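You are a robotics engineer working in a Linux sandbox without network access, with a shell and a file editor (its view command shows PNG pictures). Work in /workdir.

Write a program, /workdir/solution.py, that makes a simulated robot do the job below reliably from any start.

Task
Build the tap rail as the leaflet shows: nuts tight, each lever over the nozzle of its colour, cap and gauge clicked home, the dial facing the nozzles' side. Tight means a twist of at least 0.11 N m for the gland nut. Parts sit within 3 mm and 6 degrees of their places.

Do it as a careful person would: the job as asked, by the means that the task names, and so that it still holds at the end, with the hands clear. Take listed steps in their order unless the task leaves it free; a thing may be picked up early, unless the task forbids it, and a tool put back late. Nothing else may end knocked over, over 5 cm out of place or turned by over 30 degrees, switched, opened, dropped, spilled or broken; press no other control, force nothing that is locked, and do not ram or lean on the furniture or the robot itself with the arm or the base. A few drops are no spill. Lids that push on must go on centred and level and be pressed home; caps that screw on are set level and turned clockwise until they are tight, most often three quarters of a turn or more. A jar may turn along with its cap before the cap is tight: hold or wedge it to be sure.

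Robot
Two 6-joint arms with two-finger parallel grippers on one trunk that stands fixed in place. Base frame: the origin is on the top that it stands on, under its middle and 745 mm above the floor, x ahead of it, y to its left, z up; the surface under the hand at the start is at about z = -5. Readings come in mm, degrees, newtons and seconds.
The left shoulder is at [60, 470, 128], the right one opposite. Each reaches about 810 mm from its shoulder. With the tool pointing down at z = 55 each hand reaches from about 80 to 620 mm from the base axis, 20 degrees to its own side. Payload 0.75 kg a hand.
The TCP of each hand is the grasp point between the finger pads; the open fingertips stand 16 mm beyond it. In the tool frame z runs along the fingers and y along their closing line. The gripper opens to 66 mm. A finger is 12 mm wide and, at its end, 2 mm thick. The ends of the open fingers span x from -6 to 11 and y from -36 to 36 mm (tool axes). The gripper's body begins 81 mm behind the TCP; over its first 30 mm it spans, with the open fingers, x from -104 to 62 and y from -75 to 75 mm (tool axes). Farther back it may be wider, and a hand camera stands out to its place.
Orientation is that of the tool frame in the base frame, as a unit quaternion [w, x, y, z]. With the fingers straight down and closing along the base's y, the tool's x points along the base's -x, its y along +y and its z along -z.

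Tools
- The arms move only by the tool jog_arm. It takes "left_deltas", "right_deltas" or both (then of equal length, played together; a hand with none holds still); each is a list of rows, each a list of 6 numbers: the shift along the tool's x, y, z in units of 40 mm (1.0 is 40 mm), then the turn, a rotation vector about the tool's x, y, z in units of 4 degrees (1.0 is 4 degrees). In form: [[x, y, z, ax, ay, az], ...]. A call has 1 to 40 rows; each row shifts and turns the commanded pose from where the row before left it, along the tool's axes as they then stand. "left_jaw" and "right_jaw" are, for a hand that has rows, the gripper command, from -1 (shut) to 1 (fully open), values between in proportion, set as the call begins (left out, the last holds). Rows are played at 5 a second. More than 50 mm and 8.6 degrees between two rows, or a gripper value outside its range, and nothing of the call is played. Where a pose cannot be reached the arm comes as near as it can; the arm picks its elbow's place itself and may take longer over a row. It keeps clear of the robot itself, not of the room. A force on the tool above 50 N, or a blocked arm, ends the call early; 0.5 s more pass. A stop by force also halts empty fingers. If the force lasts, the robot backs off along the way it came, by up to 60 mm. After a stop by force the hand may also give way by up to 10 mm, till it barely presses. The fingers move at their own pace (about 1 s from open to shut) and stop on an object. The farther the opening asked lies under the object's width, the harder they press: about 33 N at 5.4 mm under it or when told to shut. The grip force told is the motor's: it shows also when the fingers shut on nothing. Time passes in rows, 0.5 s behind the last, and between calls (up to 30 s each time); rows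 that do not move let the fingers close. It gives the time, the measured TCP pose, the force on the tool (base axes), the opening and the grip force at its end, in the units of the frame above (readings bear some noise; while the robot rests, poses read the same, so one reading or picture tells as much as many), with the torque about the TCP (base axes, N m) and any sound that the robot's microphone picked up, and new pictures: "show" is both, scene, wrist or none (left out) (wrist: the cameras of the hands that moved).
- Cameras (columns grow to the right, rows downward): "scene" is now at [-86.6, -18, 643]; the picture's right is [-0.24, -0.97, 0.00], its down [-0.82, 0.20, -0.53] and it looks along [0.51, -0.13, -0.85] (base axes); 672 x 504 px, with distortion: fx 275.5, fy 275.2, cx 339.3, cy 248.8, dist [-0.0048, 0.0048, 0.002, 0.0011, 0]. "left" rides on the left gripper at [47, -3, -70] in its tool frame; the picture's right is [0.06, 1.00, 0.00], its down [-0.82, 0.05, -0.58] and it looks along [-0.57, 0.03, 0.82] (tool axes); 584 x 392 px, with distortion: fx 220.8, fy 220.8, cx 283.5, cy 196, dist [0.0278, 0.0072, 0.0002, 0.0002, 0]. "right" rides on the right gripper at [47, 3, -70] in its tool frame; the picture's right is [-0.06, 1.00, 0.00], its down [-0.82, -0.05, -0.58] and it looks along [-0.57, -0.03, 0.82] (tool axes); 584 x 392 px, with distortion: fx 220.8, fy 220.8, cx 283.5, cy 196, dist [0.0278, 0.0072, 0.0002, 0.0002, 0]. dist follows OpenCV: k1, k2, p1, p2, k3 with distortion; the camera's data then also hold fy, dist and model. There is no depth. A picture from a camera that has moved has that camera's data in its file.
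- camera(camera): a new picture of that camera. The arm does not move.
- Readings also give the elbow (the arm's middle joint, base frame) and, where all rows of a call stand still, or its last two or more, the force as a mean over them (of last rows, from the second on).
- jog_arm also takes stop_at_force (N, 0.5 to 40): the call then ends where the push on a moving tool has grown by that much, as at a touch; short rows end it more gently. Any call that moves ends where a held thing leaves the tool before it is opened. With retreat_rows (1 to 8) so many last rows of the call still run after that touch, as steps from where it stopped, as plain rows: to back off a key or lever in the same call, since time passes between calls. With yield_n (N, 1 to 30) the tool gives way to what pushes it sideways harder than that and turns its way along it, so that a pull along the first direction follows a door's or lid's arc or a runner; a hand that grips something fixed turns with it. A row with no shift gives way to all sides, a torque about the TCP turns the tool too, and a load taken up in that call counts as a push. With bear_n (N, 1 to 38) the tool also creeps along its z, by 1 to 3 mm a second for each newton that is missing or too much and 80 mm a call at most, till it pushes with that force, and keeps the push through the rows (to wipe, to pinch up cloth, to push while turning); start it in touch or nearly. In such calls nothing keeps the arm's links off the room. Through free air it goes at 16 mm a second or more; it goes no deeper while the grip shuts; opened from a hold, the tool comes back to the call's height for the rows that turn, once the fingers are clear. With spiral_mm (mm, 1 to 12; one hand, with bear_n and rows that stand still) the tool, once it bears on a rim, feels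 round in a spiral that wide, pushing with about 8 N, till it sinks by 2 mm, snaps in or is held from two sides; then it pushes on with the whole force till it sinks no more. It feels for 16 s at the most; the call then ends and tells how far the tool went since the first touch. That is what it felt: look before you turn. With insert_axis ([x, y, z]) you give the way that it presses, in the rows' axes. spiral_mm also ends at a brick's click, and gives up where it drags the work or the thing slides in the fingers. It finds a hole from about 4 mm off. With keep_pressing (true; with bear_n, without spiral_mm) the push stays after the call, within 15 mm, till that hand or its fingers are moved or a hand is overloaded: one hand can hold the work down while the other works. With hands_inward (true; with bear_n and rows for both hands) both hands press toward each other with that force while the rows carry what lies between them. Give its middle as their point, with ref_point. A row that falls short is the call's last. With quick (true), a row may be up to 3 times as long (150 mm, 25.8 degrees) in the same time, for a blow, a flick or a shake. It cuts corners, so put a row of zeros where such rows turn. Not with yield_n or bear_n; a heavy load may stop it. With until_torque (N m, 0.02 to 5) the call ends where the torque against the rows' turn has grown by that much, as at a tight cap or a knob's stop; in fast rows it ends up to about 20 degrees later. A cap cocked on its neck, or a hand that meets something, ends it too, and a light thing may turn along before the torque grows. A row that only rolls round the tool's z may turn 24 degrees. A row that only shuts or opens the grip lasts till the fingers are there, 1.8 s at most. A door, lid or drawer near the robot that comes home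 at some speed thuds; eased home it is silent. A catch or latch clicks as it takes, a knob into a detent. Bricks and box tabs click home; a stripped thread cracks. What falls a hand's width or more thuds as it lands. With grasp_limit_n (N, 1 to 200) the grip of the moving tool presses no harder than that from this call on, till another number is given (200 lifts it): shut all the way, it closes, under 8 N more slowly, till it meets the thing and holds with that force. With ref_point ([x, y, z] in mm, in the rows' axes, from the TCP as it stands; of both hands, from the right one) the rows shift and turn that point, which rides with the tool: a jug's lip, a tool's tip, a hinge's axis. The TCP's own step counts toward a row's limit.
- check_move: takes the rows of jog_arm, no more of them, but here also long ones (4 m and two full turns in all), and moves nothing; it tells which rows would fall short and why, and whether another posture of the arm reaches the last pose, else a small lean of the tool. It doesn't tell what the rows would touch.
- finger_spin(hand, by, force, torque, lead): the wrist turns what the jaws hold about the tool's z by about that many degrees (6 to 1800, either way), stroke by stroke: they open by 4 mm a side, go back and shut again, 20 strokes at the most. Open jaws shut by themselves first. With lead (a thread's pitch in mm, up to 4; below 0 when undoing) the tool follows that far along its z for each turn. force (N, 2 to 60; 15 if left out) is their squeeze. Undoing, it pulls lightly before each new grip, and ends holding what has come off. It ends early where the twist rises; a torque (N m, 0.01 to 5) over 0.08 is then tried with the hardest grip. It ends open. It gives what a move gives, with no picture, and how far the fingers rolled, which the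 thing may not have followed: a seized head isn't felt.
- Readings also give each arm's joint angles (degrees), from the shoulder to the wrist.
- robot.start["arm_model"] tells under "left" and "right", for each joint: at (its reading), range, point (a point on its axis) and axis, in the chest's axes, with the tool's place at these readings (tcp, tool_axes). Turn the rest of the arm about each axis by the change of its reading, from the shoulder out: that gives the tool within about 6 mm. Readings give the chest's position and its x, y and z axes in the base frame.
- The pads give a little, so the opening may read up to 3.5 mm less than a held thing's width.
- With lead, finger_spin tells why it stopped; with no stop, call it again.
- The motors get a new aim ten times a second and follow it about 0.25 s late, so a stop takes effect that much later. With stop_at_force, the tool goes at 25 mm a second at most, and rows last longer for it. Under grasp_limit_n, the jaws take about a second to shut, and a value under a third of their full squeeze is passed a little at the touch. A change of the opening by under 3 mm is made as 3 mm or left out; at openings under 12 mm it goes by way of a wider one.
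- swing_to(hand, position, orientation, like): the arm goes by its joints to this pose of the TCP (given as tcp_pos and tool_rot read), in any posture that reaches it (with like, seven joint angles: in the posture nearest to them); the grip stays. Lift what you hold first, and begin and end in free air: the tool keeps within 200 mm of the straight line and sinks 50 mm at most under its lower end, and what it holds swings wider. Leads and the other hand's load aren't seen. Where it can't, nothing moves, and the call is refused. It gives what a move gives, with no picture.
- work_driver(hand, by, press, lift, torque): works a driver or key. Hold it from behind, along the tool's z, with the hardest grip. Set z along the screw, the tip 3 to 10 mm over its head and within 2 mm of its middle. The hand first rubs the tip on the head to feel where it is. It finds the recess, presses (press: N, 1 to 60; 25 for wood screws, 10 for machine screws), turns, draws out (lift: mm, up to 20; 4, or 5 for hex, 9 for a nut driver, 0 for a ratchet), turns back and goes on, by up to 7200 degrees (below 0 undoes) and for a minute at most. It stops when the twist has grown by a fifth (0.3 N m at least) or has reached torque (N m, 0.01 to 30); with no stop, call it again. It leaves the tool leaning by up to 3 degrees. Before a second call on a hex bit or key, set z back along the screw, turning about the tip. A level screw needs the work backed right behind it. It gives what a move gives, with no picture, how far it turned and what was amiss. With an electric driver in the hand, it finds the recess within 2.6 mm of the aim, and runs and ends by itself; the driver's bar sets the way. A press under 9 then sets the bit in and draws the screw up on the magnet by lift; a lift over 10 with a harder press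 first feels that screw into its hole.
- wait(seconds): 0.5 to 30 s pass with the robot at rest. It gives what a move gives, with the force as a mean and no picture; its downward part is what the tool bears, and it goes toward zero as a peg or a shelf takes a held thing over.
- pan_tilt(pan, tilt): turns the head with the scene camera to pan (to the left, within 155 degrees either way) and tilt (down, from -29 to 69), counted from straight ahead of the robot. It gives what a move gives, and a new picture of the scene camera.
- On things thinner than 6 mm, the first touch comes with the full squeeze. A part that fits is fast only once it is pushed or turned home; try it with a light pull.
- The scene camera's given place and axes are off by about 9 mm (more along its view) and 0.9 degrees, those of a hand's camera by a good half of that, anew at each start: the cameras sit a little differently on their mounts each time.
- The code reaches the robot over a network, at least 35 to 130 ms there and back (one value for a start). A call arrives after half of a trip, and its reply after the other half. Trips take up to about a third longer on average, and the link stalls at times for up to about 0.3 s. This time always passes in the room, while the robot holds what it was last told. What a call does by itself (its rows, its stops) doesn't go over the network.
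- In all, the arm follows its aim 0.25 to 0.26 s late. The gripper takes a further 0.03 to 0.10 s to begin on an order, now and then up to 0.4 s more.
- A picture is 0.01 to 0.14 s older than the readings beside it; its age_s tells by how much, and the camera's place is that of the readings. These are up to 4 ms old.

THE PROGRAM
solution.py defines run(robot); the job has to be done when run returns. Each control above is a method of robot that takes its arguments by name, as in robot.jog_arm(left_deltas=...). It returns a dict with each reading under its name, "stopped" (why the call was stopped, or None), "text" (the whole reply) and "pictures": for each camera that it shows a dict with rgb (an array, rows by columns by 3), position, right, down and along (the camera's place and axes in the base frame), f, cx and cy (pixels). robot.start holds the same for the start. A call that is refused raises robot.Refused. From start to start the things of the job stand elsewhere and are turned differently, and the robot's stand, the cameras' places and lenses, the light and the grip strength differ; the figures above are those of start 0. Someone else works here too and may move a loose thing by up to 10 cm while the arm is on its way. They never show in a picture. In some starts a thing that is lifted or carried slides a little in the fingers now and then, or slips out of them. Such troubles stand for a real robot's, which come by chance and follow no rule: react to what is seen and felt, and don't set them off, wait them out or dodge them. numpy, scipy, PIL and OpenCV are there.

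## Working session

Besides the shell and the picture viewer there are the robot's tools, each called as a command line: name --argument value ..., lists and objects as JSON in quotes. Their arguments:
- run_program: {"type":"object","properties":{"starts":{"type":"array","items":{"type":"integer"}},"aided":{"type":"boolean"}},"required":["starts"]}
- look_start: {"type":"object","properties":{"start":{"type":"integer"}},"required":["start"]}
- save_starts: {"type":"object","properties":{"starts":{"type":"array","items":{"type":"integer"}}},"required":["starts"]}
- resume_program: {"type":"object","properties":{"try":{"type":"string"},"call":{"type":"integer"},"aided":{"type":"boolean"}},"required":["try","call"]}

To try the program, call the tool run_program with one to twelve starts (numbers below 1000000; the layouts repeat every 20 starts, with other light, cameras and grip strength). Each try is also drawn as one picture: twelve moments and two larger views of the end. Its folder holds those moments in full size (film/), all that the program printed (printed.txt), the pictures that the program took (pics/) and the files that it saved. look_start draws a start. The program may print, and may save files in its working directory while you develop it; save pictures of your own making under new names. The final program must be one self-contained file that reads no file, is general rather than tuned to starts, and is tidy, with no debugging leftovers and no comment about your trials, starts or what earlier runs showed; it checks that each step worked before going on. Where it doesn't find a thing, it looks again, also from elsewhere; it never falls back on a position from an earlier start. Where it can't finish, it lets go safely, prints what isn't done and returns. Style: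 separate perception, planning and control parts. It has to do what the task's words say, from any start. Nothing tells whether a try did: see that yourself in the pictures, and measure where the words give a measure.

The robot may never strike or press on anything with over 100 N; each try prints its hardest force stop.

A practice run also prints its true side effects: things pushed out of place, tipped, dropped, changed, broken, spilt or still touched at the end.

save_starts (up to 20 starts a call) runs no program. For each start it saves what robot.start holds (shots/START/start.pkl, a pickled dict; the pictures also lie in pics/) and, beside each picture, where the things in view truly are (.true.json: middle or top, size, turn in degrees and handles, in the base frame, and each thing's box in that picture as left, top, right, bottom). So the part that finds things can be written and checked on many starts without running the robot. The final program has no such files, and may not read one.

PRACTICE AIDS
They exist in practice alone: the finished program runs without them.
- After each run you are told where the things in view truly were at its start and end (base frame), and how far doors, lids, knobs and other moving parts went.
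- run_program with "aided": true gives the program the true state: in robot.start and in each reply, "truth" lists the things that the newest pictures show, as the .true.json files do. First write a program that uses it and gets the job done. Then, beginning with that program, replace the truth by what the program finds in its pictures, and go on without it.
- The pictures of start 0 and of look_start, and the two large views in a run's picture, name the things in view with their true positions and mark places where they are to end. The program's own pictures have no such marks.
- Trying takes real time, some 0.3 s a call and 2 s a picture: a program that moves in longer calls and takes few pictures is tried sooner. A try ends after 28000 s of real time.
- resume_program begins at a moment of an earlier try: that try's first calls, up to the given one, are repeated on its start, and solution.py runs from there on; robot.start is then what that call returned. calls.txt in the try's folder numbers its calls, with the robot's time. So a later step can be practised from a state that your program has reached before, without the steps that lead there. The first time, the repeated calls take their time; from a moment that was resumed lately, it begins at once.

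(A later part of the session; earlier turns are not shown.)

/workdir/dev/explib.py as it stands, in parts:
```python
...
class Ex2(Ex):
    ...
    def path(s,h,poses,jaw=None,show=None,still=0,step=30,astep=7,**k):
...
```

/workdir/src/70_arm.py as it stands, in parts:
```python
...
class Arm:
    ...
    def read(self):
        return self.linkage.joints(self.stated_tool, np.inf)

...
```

View /workdir/runs/044_start311/film.png

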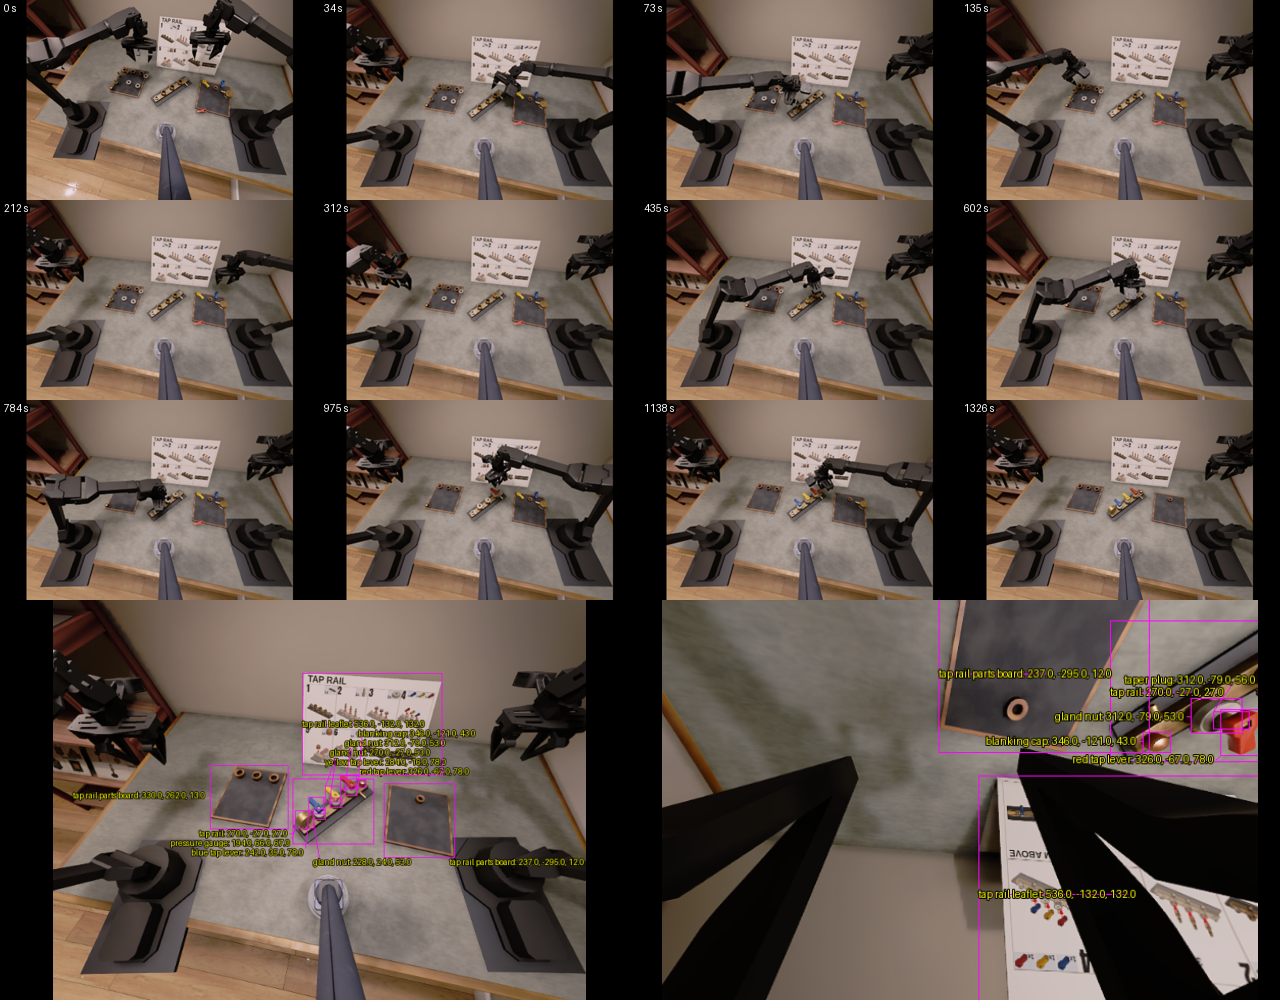

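run_program --starts '[420,421,422,423,424,425,426,427,428,429]'

```text
start 420: the program ran to its end; ended at 1090 s after 613 calls; force stops 0; side effects: none; picture: runs/045_start420/film.png
truly, at the start (base frame, mm): tap rail middle [255.0, -63.0, 22.0], turned 158.0 degrees; taper plug middle [369.0, 226.0, 32.0], turned 14.0 degrees; red tap lever middle [239.0, -352.0, 12.0], turned 134.0 degrees; taper plug middle [187.0, 124.0, 32.0], turned -41.0 degrees; yellow tap lever middle [336.0, -438.0, 11.0], turned 45.0 degrees; taper plug middle [358.0, 332.0, 22.0], turned -125.0 degrees; blue tap lever middle [303.0, -324.0, 12.0], turned -6.0 degrees; gland nut middle [357.0, 129.0, 12.0], turned 130.0 degrees; gland nut middle [246.0, 317.0, 12.0], turned -12.0 degrees; gland nut middle [265.0, 168.0, 12.0], turned -83.0 degrees; blanking cap middle [198.0, 295.0, 15.0], turned 74.0 degrees; pressure gauge middle [282.0, -255.0, 16.0], turned 65.0 degrees; tap rail leaflet middle [528.0, -64.0, 127.0], turned -87.0 degrees; tap rail parts board middle [275.0, -347.0, 7.0], turned -75.0 degrees; tap rail parts board middle [260.0, 221.0, 8.0], turned -89.0 degrees
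truly, at the end (base frame, mm): tap rail middle [255.0, -63.0, 22.0], turned 158.0 degrees; taper plug middle [255.0, -63.0, 51.0], turned -21.0 degrees; red tap lever middle [323.0, -70.0, 74.0], turned 159.0 degrees; taper plug middle [317.0, -87.0, 51.0], turned -21.0 degrees; yellow tap lever middle [262.0, -46.0, 73.0], turned 159.0 degrees; blue tap lever middle [201.0, -22.0, 73.0], turned 159.0 degrees; gland nut middle [317.0, -87.0, 48.0], turned 116.0 degrees; gland nut middle [255.0, -63.0, 48.0], turned -44.0 degrees; gland nut middle [194.0, -39.0, 48.0], turned -105.0 degrees; blanking cap middle [367.0, -107.0, 38.0], turned 68.0 degrees; pressure gauge middle [144.0, -19.0, 62.0], turned 158.0 degrees; tap rail parts board middle [275.0, -347.0, 7.0], turned -75.0 degrees; tap rail parts board middle [260.0, 221.0, 8.0], turned -89.0 degrees
The tap rail is built.

start 421: the program ran to its end; ended at 1275 s after 660 calls; force stops 0; side effects: none; picture: runs/045_start421/film.png
truly, at the start (base frame, mm): tap rail middle [272.0, -47.0, 27.0], turned -19.0 degrees; taper plug middle [352.0, 256.0, 37.0], turned 84.0 degrees; red tap lever middle [466.0, -436.0, 17.0], turned -90.0 degrees; taper plug middle [409.0, 172.0, 37.0], turned -136.0 degrees; yellow tap lever middle [229.0, -250.0, 9.0], turned -86.0 degrees; taper plug middle [366.0, 177.0, 37.0], turned -51.0 degrees; blue tap lever middle [393.0, -270.0, 17.0], turned -59.0 degrees; gland nut middle [272.0, 319.0, 14.0], turned 13.0 degrees; gland nut middle [390.0, 318.0, 17.0], turned 46.0 degrees; gland nut middle [248.0, 117.0, 17.0], turned 10.0 degrees; blanking cap middle [153.0, 225.0, 10.0], turned 27.0 degrees; pressure gauge middle [327.0, -438.0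, 21.0], turned 129.0 degrees; tap rail parts board middle [311.0, 215.0, 13.0], turned -87.0 degrees; tap rail parts board middle [363.0, -351.0, 12.0], turned -89.0 degrees; tap rail leaflet middle [585.0, -80.0, 132.0], turned -86.0 degrees
truly, at the end (base frame, mm): tap rail middle [272.0, -47.0, 27.0], turned -19.0 degrees; taper plug middle [334.0, -69.0, 56.0], turned 161.0 degrees; red tap lever middle [204.0, -43.0, 78.0], turned -20.0 degrees; taper plug middle [209.0, -25.0, 56.0], turned 160.0 degrees; yellow tap lever middle [266.0, -64.0, 78.0], turned -19.0 degrees; taper plug middle [272.0, -47.0, 56.0], turned -19.0 degrees; blue tap lever middle [328.0, -86.0, 78.0], turned -19.0 degrees; gland nut middle [334.0, -69.0, 53.0], turned -115.0 degrees; gland nut middle [209.0, -26.0, 53.0], turned -9.0 degrees; gland nut middle [272.0, -47.0, 53.0], turned 10.0 degrees; blanking cap middle [158.0, -8.0, 43.0], turned 23.0 degrees; pressure gauge middle [385.0, -87.0, 67.0], turned -19.0 degrees; tap rail parts board middle [362.0, -352.0, 12.0], turned -90.0 degrees; tap rail parts board middle [311.0, 215.0, 13.0], turned -87.0 degrees
plug of the blue tap: the taper plug can't go in as it is held
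blue lever over its nozzle: the blue lever lies otherwise than it seemed
The tap rail is built.

start 422: the program ran to its end; ended at 1083 s after 587 calls; force stops 0; side effects: none; picture: runs/045_start422/film.png
truly, at the start (base frame, mm): tap rail middle [259.0, 62.0, 20.0], turned -159.0 degrees; taper plug middle [288.0, 366.0, 30.0], turned 28.0 degrees; red tap lever middle [260.0, -111.0, 10.0], turned -86.0 degrees; taper plug middle [404.0, 308.0, 30.0], turned 142.0 degrees; yellow tap lever middle [306.0, -293.0, 10.0], turned -116.0 degrees; taper plug middle [208.0, 298.0, 30.0], turned -5.0 degrees; blue tap lever middle [349.0, -214.0, 7.0], turned 99.0 degrees; gland nut middle [328.0, 458.0, 6.0], turned 176.0 degrees; gland nut middle [258.0, 465.0, 7.0], turned 155.0 degrees; gland nut middle [285.0, 313.0, 10.0], turned -32.0 degrees; blanking cap middle [240.0, 387.0, 13.0], turned 75.0 degrees; pressure gauge middle [271.0, -179.0, 14.0], turned 150.0 degrees; tap rail leaflet middle [528.0, 38.0, 125.0], turned -97.0 degrees; tap rail parts board middle [299.0, 351.0, 6.0], turned -97.0 degrees; tap rail parts board middle [228.0, -204.0, 5.0], turned -97.0 degrees
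truly, at the end (base frame, mm): tap rail middle [258.0, 62.0, 20.0], turned -159.0 degrees; red tap lever middle [313.0, 102.0, 71.0], turned -159.0 degrees; taper plug middle [197.0, 39.0, 49.0], turned 21.0 degrees; yellow tap lever middle [253.0, 79.0, 71.0], turned -159.0 degrees; taper plug middle [259.0, 62.0, 49.0], turned 21.0 degrees; blue tap lever middle [190.0, 55.0, 71.0], turned -159.0 degrees; gland nut middle [258.0, 62.0, 46.0], turned 87.0 degrees; gland nut middle [197.0, 38.0, 46.0], turned 54.0 degrees; gland nut middle [320.0, 86.0, 46.0], turned -53.0 degrees; blanking cap middle [370.0, 105.0, 36.0], turned 49.0 degrees; pressure gauge middle [147.0, 19.0, 60.0], turned -158.0 degrees; tap rail parts board middle [299.0, 351.0, 6.0], turned -97.0 degrees; tap rail parts board middle [228.0, -204.0, 5.0], turned -97.0 degrees
red lever over its nozzle: the red lever lies otherwise than it seemed
The tap rail is built.

start 423: the program ran to its end; ended at 1155 s after 606 calls; force stops 0; side effects: none; picture: runs/045_start423/film.png
truly, at the start (base frame, mm): tap rail middle [343.0, 81.0, 26.0], turned -40.0 degrees; taper plug middle [306.0, 497.0, 9.0], turned 13.0 degrees; red tap lever middle [483.0, -246.0, 16.0], turned -157.0 degrees; taper plug middle [359.0, 323.0, 37.0], turned -61.0 degrees; yellow tap lever middle [487.0, -141.0, 13.0], turned -125.0 degrees; taper plug middle [414.0, 368.0, 27.0], turned 164.0 degrees; blue tap lever middle [429.0, -258.0, 16.0], turned 163.0 degrees; gland nut middle [331.0, 387.0, 16.0], turned -33.0 degrees; gland nut middle [228.0, 416.0, 16.0], turned 121.0 degrees; gland nut middle [239.0, 252.0, 16.0], turned -109.0 degrees; blanking cap middle [164.0, 349.0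, 10.0], turned -91.0 degrees; pressure gauge middle [240.0, -129.0, 16.0], turned 158.0 degrees; tap rail parts board middle [373.0, -199.0, 12.0], turned -82.0 degrees; tap rail parts board middle [294.0, 356.0, 12.0], turned -82.0 degrees; tap rail leaflet middle [607.0, 70.0, 132.0], turned -80.0 degrees
truly, at the end (base frame, mm): tap rail middle [343.0, 80.0, 26.0], turned -41.0 degrees; red tap lever middle [281.0, 110.0, 78.0], turned -41.0 degrees; yellow tap lever middle [331.0, 67.0, 78.0], turned -41.0 degrees; blue tap lever middle [382.0, 23.0, 78.0], turned -40.0 degrees; gland nut middle [393.0, 37.0, 52.0], turned -73.0 degrees; gland nut middle [343.0, 80.0, 52.0], turned 80.0 degrees; gland nut middle [293.0, 123.0, 52.0], turned -114.0 degrees; blanking cap middle [252.0, 158.0, 42.0], turned 83.0 degrees; pressure gauge middle [434.0, 2.0, 66.0], turned -40.0 degrees; tap rail parts board middle [294.0, 356.0, 12.0], turned -82.0 degrees; tap rail parts board middle [372.0, -199.0, 12.0], turned -82.0 degrees
The tap rail is built.

start 424: the program ran to its end; ended at 1338 s after 665 calls; force stops 0; side effects: none; picture: runs/045_start424/film.png
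truly, at the start (base frame, mm): tap rail middle [286.0, 80.0, 19.0], turned 32.0 degrees; taper plug middle [363.0, 402.0, 29.0], turned -54.0 degrees; red tap lever middle [205.0, -348.0, 1.0], turned -21.0 degrees; taper plug middle [322.0, 313.0, 29.0], turned -120.0 degrees; yellow tap lever middle [189.0, -204.0, 9.0], turned 70.0 degrees; taper plug middle [144.0, 283.0, 2.0], turned 82.0 degrees; blue tap lever middle [307.0, -168.0, 9.0], turned -60.0 degrees; gland nut middle [299.0, 425.0, 6.0], turned -37.0 degrees; gland nut middle [406.0, 231.0, 5.0], turned 23.0 degrees; gland nut middle [237.0, 270.0, 9.0], turned 126.0 degrees; blanking cap middle [227.0, 417.0, 12.0], turned 135.0 degrees; pressure gauge middle [321.0, -336.0, 13.0], turned -155.0 degrees; tap rail leaflet middle [534.0, 6.0, 125.0], turned -97.0 degrees; tap rail parts board middle [236.0, -232.0, 4.0], turned -102.0 degrees; tap rail parts board middle [297.0, 318.0, 5.0], turned -97.0 degrees
truly, at the end (base frame, mm): tap rail middle [286.0, 80.0, 19.0], turned 32.0 degrees; taper plug middle [286.0, 80.0, 48.0], turned -147.0 degrees; red tap lever middle [240.0, 30.0, 70.0], turned 32.0 degrees; taper plug middle [230.0, 45.0, 48.0], turned -148.0 degrees; yellow tap lever middle [296.0, 65.0, 70.0], turned 33.0 degrees; taper plug middle [342.0, 115.0, 48.0], turned -149.0 degrees; blue tap lever middle [351.0, 100.0, 70.0], turned 31.0 degrees; gland nut middle [286.0, 80.0, 45.0], turned -134.0 degrees; gland nut middle [230.0, 45.0, 45.0], turned -18.0 degrees; gland nut middle [342.0, 115.0, 45.0], turned 124.0 degrees; blanking cap middle [184.0, 16.0, 35.0], turned 77.0 degrees; pressure gauge middle [388.0, 143.0, 59.0], turned 32.0 degrees; tap rail parts board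 middle [297.0, 318.0, 5.0], turned -97.0 degrees; tap rail parts board middle [237.0, -232.0, 4.0], turned -102.0 degrees
The tap rail is built.

start 425: the program ran to its end; ended at 1187 s after 598 calls; force stops 0; side effects: none; picture: runs/045_start425/film.png
truly, at the start (base frame, mm): tap rail middle [306.0, 104.0, 24.0], turned 13.0 degrees; taper plug middle [450.0, 373.0, 34.0], turned 78.0 degrees; red tap lever middle [372.0, -136.0, 14.0], turned -32.0 degrees; taper plug middle [432.0, 324.0, 34.0], turned 170.0 degrees; yellow tap lever middle [234.0, -207.0, 14.0], turned -44.0 degrees; taper plug middle [465.0, 268.0, 34.0], turned 164.0 degrees; blue tap lever middle [332.0, -306.0, 14.0], turned -139.0 degrees; gland nut middle [514.0, 394.0, 11.0], turned -135.0 degrees; gland nut middle [361.0, 423.0, 14.0], turned 98.0 degrees; gland nut middle [379.0, 232.0, 4.0], turned -141.0 degrees; blanking cap middle [283.0, 392.0, 17.0], turned 102.0 degrees; pressure gauge middle [219.0, -302.0, 16.0], turned 31.0 degrees; tap rail parts board middle [387.0, 364.0, 10.0], turned -104.0 degrees; tap rail parts board middle [248.0, -198.0, 9.0], turned -102.0 degrees; tap rail leaflet middle [575.0, 8.0, 129.0], turned -103.0 degrees
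truly, at the end (base frame, mm): tap rail middle [305.0, 104.0, 24.0], turned 13.0 degrees; taper plug middle [241.0, 90.0, 53.0], turned 13.0 degrees; red tap lever middle [245.0, 72.0, 75.0], turned 13.0 degrees; taper plug middle [369.0, 120.0, 53.0], turned -167.0 degrees; yellow tap lever middle [309.0, 87.0, 75.0], turned 14.0 degrees; taper plug middle [305.0, 105.0, 53.0], turned -166.0 degrees; blue tap lever middle [373.0, 102.0, 75.0], turned 13.0 degrees; gland nut middle [305.0, 104.0, 50.0], turned 180.0 degrees; gland nut middle [241.0, 89.0, 50.0], turned 34.0 degrees; gland nut middle [370.0, 120.0, 50.0], turned -171.0 degrees; blanking cap middle [189.0, 77.0, 40.0], turned 43.0 degrees; pressure gauge middle [422.0, 132.0, 64.0], turned 13.0 degrees; tap rail parts board middle [387.0, 364.0, 10.0], turned -104.0 degrees; tap rail parts board middle [248.0, -198.0, 9.0], turned -102.0 degrees
The tap rail is built.

start 426: the program ran to its end; ended at 1331 s after 715 calls; force stops 0; side effects: none; picture: runs/045_start426/film.png
truly, at the start (base frame, mm): tap rail middle [282.0, -24.0, 18.0], turned -33.0 degrees; taper plug middle [490.0, 217.0, 13.0], turned -65.0 degrees; red tap lever middle [403.0, -392.0, 8.0], turned -129.0 degrees; taper plug middle [296.0, 257.0, 29.0], turned 141.0 degrees; yellow tap lever middle [253.0, -396.0, 8.0], turned -109.0 degrees; taper plug middle [244.0, 168.0, 29.0], turned 62.0 degrees; blue tap lever middle [264.0, -294.0, 8.0], turned -170.0 degrees; gland nut middle [345.0, 364.0, 6.0], turned -120.0 degrees; gland nut middle [418.0, 148.0, 6.0], turned -131.0 degrees; gland nut middle [354.0, 130.0, -2.0], turned -64.0 degrees; blanking cap middle [264.0, 332.0, 12.0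], turned 164.0 degrees; pressure gauge middle [338.0, -220.0, 12.0], turned -57.0 degrees; tap rail parts board middle [353.0, 258.0, 4.0], turned -93.0 degrees; tap rail parts board middle [319.0, -301.0, 4.0], turned -93.0 degrees; tap rail leaflet middle [600.0, 9.0, 124.0], turned -89.0 degrees
truly, at the end (base frame, mm): tap rail middle [282.0, -24.0, 18.0], turned -33.0 degrees; taper plug middle [337.0, -60.0, 48.0], turned 147.0 degrees; red tap lever middle [217.0, -2.0, 70.0], turned -33.0 degrees; taper plug middle [227.0, 13.0, 48.0], turned 147.0 degrees; yellow tap lever middle [272.0, -39.0, 70.0], turned -33.0 degrees; taper plug middle [282.0, -24.0, 48.0], turned -33.0 degrees; blue tap lever middle [327.0, -75.0, 70.0], turned -33.0 degrees; gland nut middle [227.0, 12.0, 44.0], turned 137.0 degrees; gland nut middle [282.0, -24.0, 44.0], turned -127.0 degrees; gland nut middle [337.0, -61.0, 44.0], turned -82.0 degrees; blanking cap middle [182.0, 42.0, 35.0], turned 129.0 degrees; pressure gauge middle [382.0, -90.0, 58.0], turned -33.0 degrees; tap rail parts board middle [319.0, -301.0, 4.0], turned -94.0 degrees; tap rail parts board middle [353.0, 259.0, 4.0], turned -93.0 degrees
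The tap rail is built.

start 427: the program ran to its end; ended at 1558 s after 750 calls; force stops 0; side effects: none; picture: runs/045_start427/film.png
truly, at the start (base frame, mm): tap rail middle [329.0, -65.0, 23.0], turned -97.0 degrees; taper plug middle [413.0, 177.0, 33.0], turned -180.0 degrees; red tap lever middle [365.0, -416.0, 13.0], turned 156.0 degrees; taper plug middle [503.0, 215.0, 5.0], turned -74.0 degrees; yellow tap lever middle [437.0, -411.0, 10.0], turned 40.0 degrees; taper plug middle [401.0, 218.0, 33.0], turned -54.0 degrees; blue tap lever middle [406.0, -272.0, 13.0], turned -66.0 degrees; gland nut middle [291.0, 295.0, 13.0], turned -13.0 degrees; gland nut middle [213.0, 212.0, 9.0], turned -104.0 degrees; gland nut middle [303.0, 167.0, 13.0], turned -33.0 degrees; blanking cap middle [238.0, 319.0, 16.0], turned -93.0 degrees; pressure gauge middle [235.0, -279.0, 17.0], turned 2.0 degrees; tap rail parts board middle [331.0, 220.0, 9.0], turned -91.0 degrees; tap rail leaflet middle [578.0, -55.0, 128.0], turned -85.0 degrees; tap rail parts board middle [319.0, -340.0, 8.0], turned -91.0 degrees
truly, at the end (base frame, mm): tap rail middle [329.0, -65.0, 23.0], turned -97.0 degrees; taper plug middle [329.0, -65.0, 52.0], turned 83.0 degrees; red tap lever middle [319.0, 2.0, 74.0], turned -96.0 degrees; taper plug middle [321.0, -131.0, 52.0], turned 83.0 degrees; yellow tap lever middle [311.0, -64.0, 74.0], turned -97.0 degrees; taper plug middle [337.0, 0.0, 52.0], turned -96.0 degrees; blue tap lever middle [303.0, -129.0, 74.0], turned -97.0 degrees; gland nut middle [337.0, 0.0, 49.0], turned -37.0 degrees; gland nut middle [329.0, -65.0, 49.0], turned -18.0 degrees; gland nut middle [321.0, -131.0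, 49.0], turned -101.0 degrees; blanking cap middle [343.0, 54.0, 39.0], turned -113.0 degrees; pressure gauge middle [314.0, -185.0, 63.0], turned -97.0 degrees; tap rail parts board middle [319.0, -340.0, 8.0], turned -91.0 degrees; tap rail parts board middle [331.0, 220.0, 9.0], turned -91.0 degrees
The tap rail is built.

start 428: the program ran to its end; ended at 1359 s after 676 calls; force stops 0; side effects: none; picture: runs/045_start428/film.png
truly, at the start (base frame, mm): tap rail middle [308.0, 48.0, 26.0], turned 173.0 degrees; taper plug middle [439.0, 381.0, 37.0], turned -130.0 degrees; red tap lever middle [421.0, -122.0, 15.0], turned -159.0 degrees; taper plug middle [474.0, 345.0, 10.0], turned 110.0 degrees; yellow tap lever middle [316.0, -226.0, 16.0], turned 160.0 degrees; taper plug middle [282.0, 322.0, 37.0], turned -168.0 degrees; blue tap lever middle [440.0, -296.0, 16.0], turned 2.0 degrees; gland nut middle [342.0, 437.0, 13.0], turned -69.0 degrees; gland nut middle [314.0, 377.0, 16.0], turned 102.0 degrees; gland nut middle [346.0, 234.0, 16.0], turned 26.0 degrees; blanking cap middle [196.0, 374.0, 10.0], turned 59.0 degrees; pressure gauge middle [479.0, -190.0, 20.0], turned -128.0 degrees; tap rail parts board middle [380.0, -232.0, 12.0], turned -85.0 degrees; tap rail parts board middle [334.0, 326.0, 12.0], turned -85.0 degrees; tap rail leaflet middle [630.0, 31.0, 132.0], turned -85.0 degrees
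truly, at the end (base frame, mm): tap rail middle [307.0, 49.0, 26.0], turned 173.0 degrees; taper plug middle [307.0, 49.0, 56.0], turned 173.0 degrees; red tap lever middle [375.0, 58.0, 78.0], turned 173.0 degrees; taper plug middle [242.0, 57.0, 56.0], turned -7.0 degrees; yellow tap lever middle [310.0, 67.0, 78.0], turned 173.0 degrees; taper plug middle [373.0, 40.0, 56.0], turned 173.0 degrees; blue tap lever middle [245.0, 75.0, 78.0], turned 172.0 degrees; gland nut middle [242.0, 58.0, 52.0], turned -161.0 degrees; gland nut middle [307.0, 49.0, 52.0], turned 66.0 degrees; gland nut middle [373.0, 41.0, 52.0], turned -5.0 degrees; blanking cap middle [426.0, 34.0, 43.0], turned 118.0 degrees; pressure gauge middle [188.0, 65.0, 66.0], turned 172.0 degrees; tap rail parts board middle [334.0, 326.0, 12.0], turned -85.0 degrees; tap rail parts board middle [380.0, -232.0, 12.0], turned -85.0 degrees
nut of the yellow tap, tight: stopped in row 5 (left hand): the held thing left the tool; the commanded pose is now the measured one
nut of the yellow tap, tight: the gland nut slipped out of the fingers
The tap rail is built.

start 429: the program ran to its end; ended at 1270 s after 655 calls; force stops 0; side effects: none; picture: runs/045_start429/film.png
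truly, at the start (base frame, mm): tap rail middle [284.0, 15.0, 17.0], turned -31.0 degrees; taper plug middle [309.0, 469.0, 0.0], turned -176.0 degrees; red tap lever middle [405.0, -332.0, 5.0], turned 23.0 degrees; taper plug middle [331.0, 350.0, 28.0], turned -83.0 degrees; yellow tap lever middle [483.0, -252.0, 7.0], turned 40.0 degrees; taper plug middle [285.0, 386.0, 28.0], turned -143.0 degrees; blue tap lever middle [349.0, -242.0, 7.0], turned -131.0 degrees; gland nut middle [244.0, 257.0, 7.0], turned -89.0 degrees; gland nut middle [284.0, 330.0, 7.0], turned -167.0 degrees; gland nut middle [325.0, 176.0, -3.0], turned -81.0 degrees; blanking cap middle [162.0, 354.0, 0.0], turned -131.0 degrees; pressure gauge middle [415.0, -156.0, 11.0], turned 75.0 degrees; tap rail parts board middle [370.0, -226.0, 3.0], turned -86.0 degrees; tap rail leaflet middle [615.0, -5.0, 123.0], turned -82.0 degrees; tap rail parts board middle [310.0, 319.0, 3.0], turned -83.0 degrees
truly, at the end (base frame, mm): tap rail middle [284.0, 15.0, 17.0], turned -31.0 degrees; taper plug middle [340.0, -18.0, 47.0], turned -32.0 degrees; red tap lever middle [219.0, 34.0, 69.0], turned -31.0 degrees; taper plug middle [284.0, 16.0, 47.0], turned 149.0 degrees; yellow tap lever middle [274.0, 1.0, 69.0], turned -31.0 degrees; taper plug middle [228.0, 50.0, 47.0], turned 149.0 degrees; blue tap lever middle [331.0, -34.0, 69.0], turned -32.0 degrees; gland nut middle [227.0, 50.0, 43.0], turned -104.0 degrees; gland nut middle [340.0, -19.0, 43.0], turned 143.0 degrees; gland nut middle [284.0, 15.0, 43.0], turned -98.0 degrees; blanking cap middle [181.0, 77.0, 33.0], turned -159.0 degrees; pressure gauge middle [387.0, -46.0, 57.0], turned -31.0 degrees; tap rail parts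 board middle [310.0, 319.0, 3.0], turned -83.0 degrees; tap rail parts board middle [370.0, -226.0, 3.0], turned -86.0 degrees
The tap rail is built.
```

```bash
cd /workdir/dev; cat ps.py; awk '$2>790 && $2<990' ../runs/044_start311/calls.txt | sed -n '1p;$p'; ls ../runs/044_start311/pics | grep -v json | tr '\n' ' ' | cut -c1-3500
```

```text
import sys,glob,os,cv2,numpy as np
# ps.py rundir from to [width cols]
d=sys.argv[1]; a,b=int(sys.argv[2]),int(sys.argv[3]); W=int(sys.argv[4]) if len(sys.argv)>4 else 320; C=1600//W
fs=[f for f in sorted(glob.glob(f'/workdir/runs/{d}/pics/*.png'),key=lambda f:int(os.path.basename(f).split('_')[0])) if a<=int(os.path.basename(f).split('_')[0])<=b]
ims=[]
for f in fs:
    im=cv2.imread(f)[20:330,110:460]; im=cv2.resize(im,(W,W*31//35),interpolation=cv2.INTER_AREA); cv2.putText(im,os.path.basename(f)[:-4],(4,14),0,.5,(0,255,255),1); ims.append(im)
print(len(ims)); ims=ims[:30]
while len(ims)%C: ims.append(ims[0]*0)
cv2.imwrite('/workdir/v.png',np.vstack([np.hstack(ims[i:i+C]) for i in range(0,len(ims),C)]))
392 792.9 s jog_arm
500 989.6 s jog_arm
000_left.png 000_right.png 000_scene.png 006_scene.png 007_right.png 008_right.png 011_right.png 012_right.png 014_right.png 015_right.png 017_right.png 018_right.png 020_right.png 022_right.png 024_right.png 025_right.png 027_right.png 028_right.png 029_right.png 030_right.png 032_left.png 033_left.png 037_left.png 039_left.png 040_left.png 042_left.png 043_left.png 045_left.png 047_left.png 049_left.png 050_left.png 052_left.png 053_left.png 055_left.png 056_left.png 057_left.png 060_left.png 061_left.png 063_left.png 065_left.png 067_left.png 069_left.png 071_left.png 073_left.png 078_right.png 079_right.png 081_right.png 082_right.png 087_left.png 088_left.png 093_left.png 094_left.png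 096_left.png 108_left.png 111_left.png 112_left.png 117_left.png 121_left.png 122_left.png 123_left.png 124_left.png 126_left.png 127_left.png 129_left.png 130_left.png 132_left.png 137_left.png 138_left.png 139_left.png 152_left.png 154_left.png 155_left.png 161_left.png 162_left.png 163_left.png 177_left.png 179_left.png 180_left.png 187_left.png 193_left.png 194_left.png 195_left.png 202_left.png 203_left.png 204_left.png 217_left.png 221_right.png 294_right.png 298_left.png 300_left.png 305_left.png 306_left.png 307_left.png 322_left.png 327_right.png 387_right.png 392_left.png 393_left.png 398_left.png 399_left.png 400_left.png 413_left.png 416_left.png 475_left.png 479_right.png 480_right.png 481_right.png 482_right.png 483_right.png 484_right.png 485_right.png 486_right.png 488_right.png 490_right.png 491_right.png 492_right.png 493_right.png 494_right.png 495_right.png 497_right.png 498_right.png 499_right.png 500_right.png 501_right.png 502_right.png 503_right.png 505_right.png 510_right.png 512_right.png 513_right.png 527_right.png 528_right.png 529_right.png 530_right.png 535_right.png 541_right.png 544_right.png 545_right.png 546_right.png 547_right.png 553_right.png 554_right.png 555_right.png 570_right.png 572_right.png 573_right.png 574_right.png 575_right.png 584_right.png 585_right.png 586_right.png 599_right.png 601_right.png 602_right.png 607_right.png 612_right.png 613_right.png 617_left.png 618_left.png 623_left.png 624_left.png 625_left.png 641_left.png 645_right.png 646_right.png 659_right.png 660_right.png 661_right.png 666_right.png 668_right.png 675_right.png 676_right.png 677_right.png 683_right.png 685_right.png 686_right.png 698_right.png 699_right.png 700_right.png 705_right.png 707_right.png 708_right.png 721_right.png 725_left.png 726_left.png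 731_left.png 738_left.png 741_right.png 742_right.png 743_right.png 744_right.png 749_right.png 755_right.png 756_right.png 757_right.png 758_right.png 
```

```bash
cd /workdir; python - <<'E'
import re
s=open('/tmp/chk.py').read()
new='''D={420:"255 -63 22 158;323 -70 74 159;262 -46 73 159;201 -22 73 159;317 -87 48 0;255 -63 48 0;194 -39 48 0;367 -107 38 0;144 -19 62 158",
421:"272 -47 27 -19;204 -43 78 -20;266 -64 78 -19;328 -86 78 -19;209 -26 53 0;272 -47 53 0;334 -69 53 0;158 -8 43 0;385 -87 67 -19",
422:"258 62 20 -159;313 102 71 -159;253 79 71 -159;190 55 71 -159;320 86 46 0;258 62 46 0;197 38 46 0;370 105 36 0;147 19 60 -158",
423:"343 80 26 -41;281 110 78 -41;331 67 78 -41;382 23 78 -40;293 123 52 0;343 80 52 0;393 37 52 0;252 158 42 0;434 2 66 -40",
424:"286 80 19 32;240 30 70 32;296 65 70 33;351 100 70 31;230 45 45 0;286 80 45 0;342 115 45 0;184 16 35 0;388 143 59 32",
425:"305 104 24 13;245 72 75 13;309 87 75 14;373 102 75 13;241 89 50 0;305 104 50 0;370 120 50 0;189 77 40 0;422 132 64 13",
426:"282 -24 18 -33;217 -2 70 -33;272 -39 70 -33;327 -75 70 -33;227 12 44 0;282 -24 44 0;337 -61 44 0;182 42 35 0;382 -90 58 -33",
427:"329 -65 23 -97;319 2 74 -96;311 -64 74 -97;303 -129 74 -97;337 0 49 0;329 -65 49 0;321 -131 49 0;343 54 39 0;314 -185 63 -97",
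428:"307 49 26 173;375 58 78 173;310 67 78 173;245 75 78 172;373 41 52 0;307 49 52 0;242 58 52 0;426 34 43 0;188 65 66 172",
429:"284 15 17 -31;219 34 69 -31;274 1 69 -31;331 -34 69 -32;227 50 43 0;284 15 43 0;340 -19 43 0;181 77 33 0;387 -46 57 -31"}
'''
exec(re.sub(r'D=\{.*?\}\n',new,s,flags=re.S))
E
cd dev; python ps.py 044_start311 479 512 320
```

```text
420 max mm 1.2 max deg 1.0
421 max mm 1.1 max deg 1.0
422 max mm 1.5 max deg 1.0
423 max mm 1.1 max deg 1.0
424 max mm 0.8 max deg 1.0
425 max mm 1.4 max deg 1.0
426 max mm 1.3 max deg 0.0
427 max mm 1.3 max deg 1.0
428 max mm 1.4 max deg 1.0
429 max mm 1.7 max deg 1.0
25
```

View /workdir/v.png

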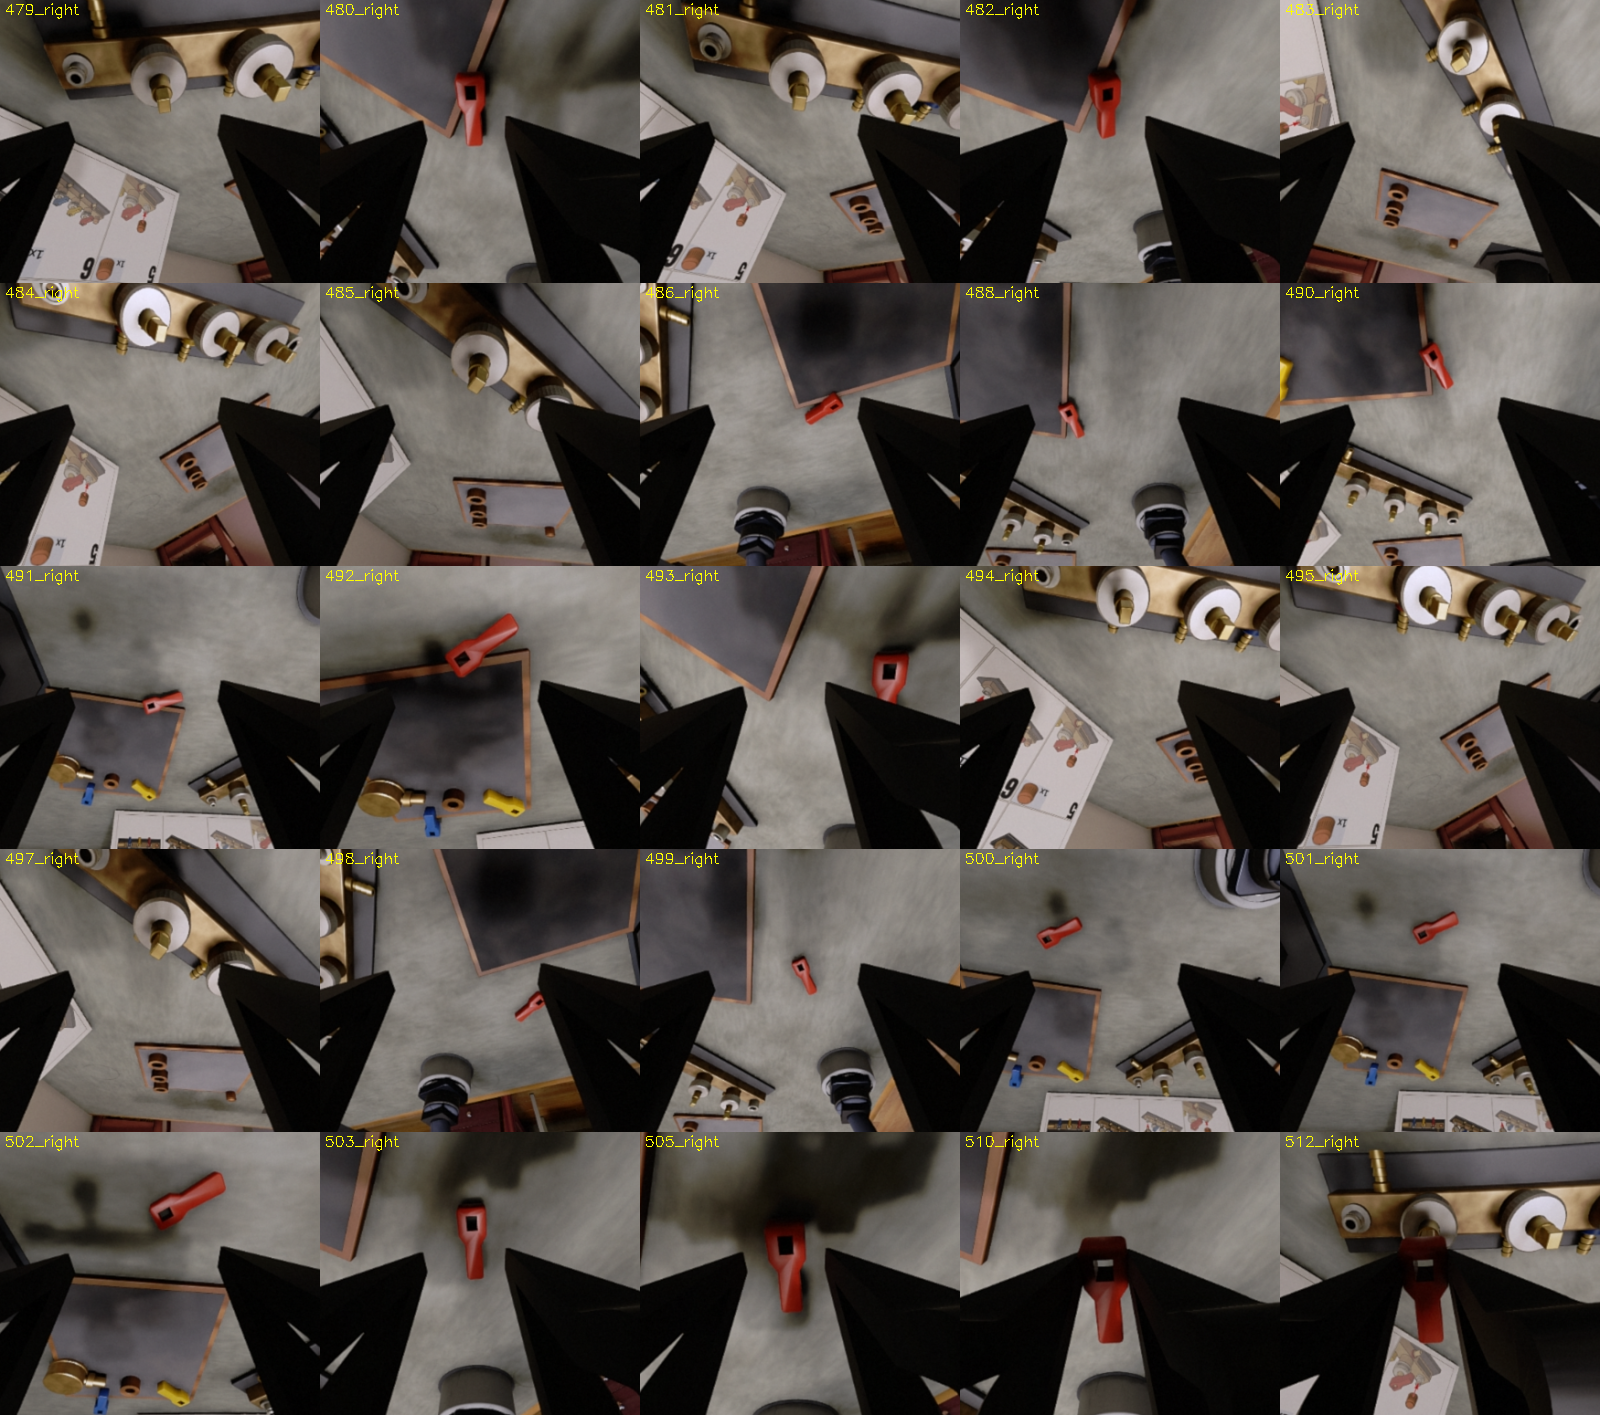

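```bash
cd /workdir; cmp solution.py dev/final_v2.py && echo "same as the file that was run"; grep -n -i "truth\|dbg\|pickle\|[^_a-z.]open(\|np\.load\|np\.save\|imwrite\|imread" solution.py; grep -n "print(" solution.py; grep -n "^TIGHT\|TIGHT *=\|TIGHT," solution.py | head -3
python - <<'E'
import glob,os,cv2,numpy as np
ims=[]
for d in sorted(glob.glob('/workdir/runs/04[45]_start*')):
    fs=sorted(glob.glob(d+'/pics/*.png'),key=lambda f:int(os.path.basename(f).split('_')[0]))
    im=cv2.resize(cv2.imread(fs[-4])[0:290,70:510],(396,261),interpolation=cv2.INTER_AREA)
    cv2.putText(im,d[-3:],(4,16),0,.6,(0,255,255),2); ims.append(im)
cv2.imwrite('/workdir/v.png',np.vstack([np.hstack(ims[i:i+4]) for i in range(0,20,4)]))
E
```

```text
same as the file that was run
2668:                print(f"{step.name}: {setback}")
2700:        print("Not done: " + "; ".join(undone) if undone else "The tap rail is built.")
2711:                print(f"looking around: {setback}")
251:THREAD_PITCH, NUT_DOWN, TIGHT = 1.0, 46.0, 0.27
```

View /workdir/v.png

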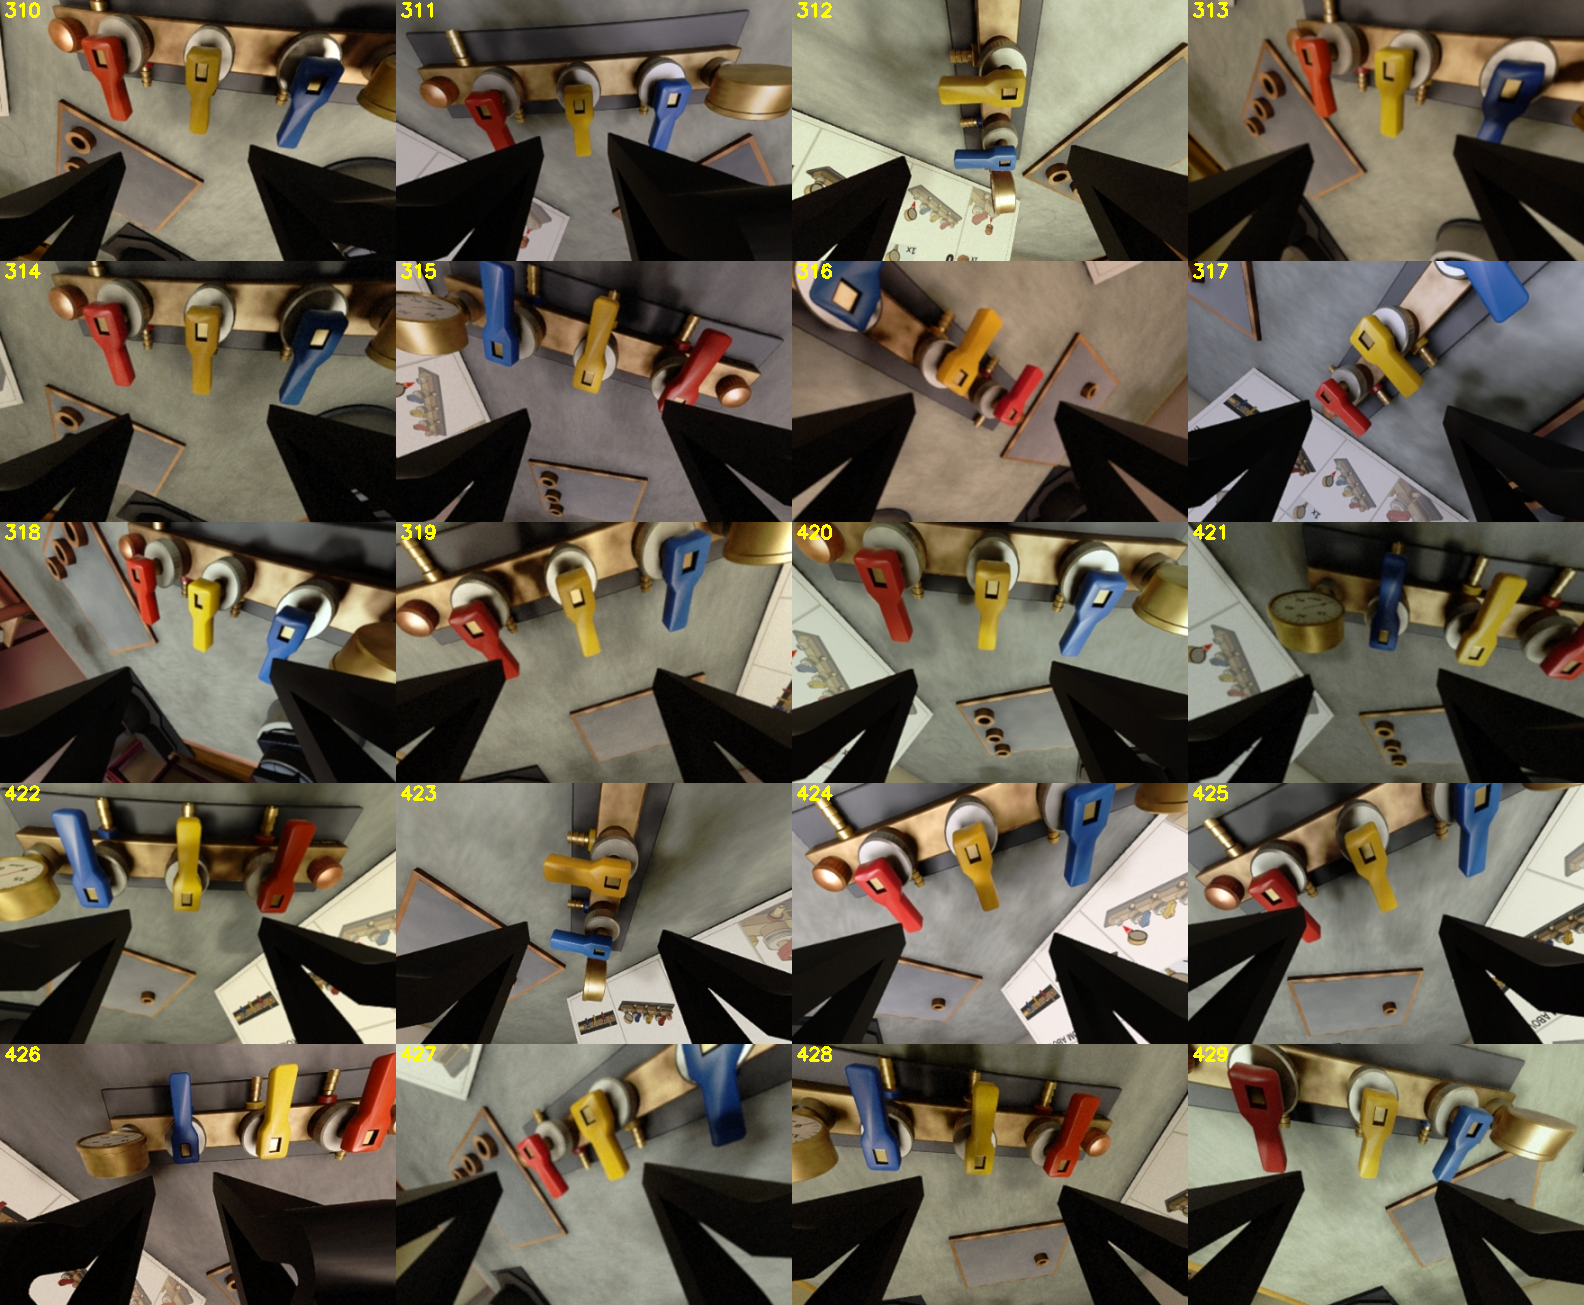

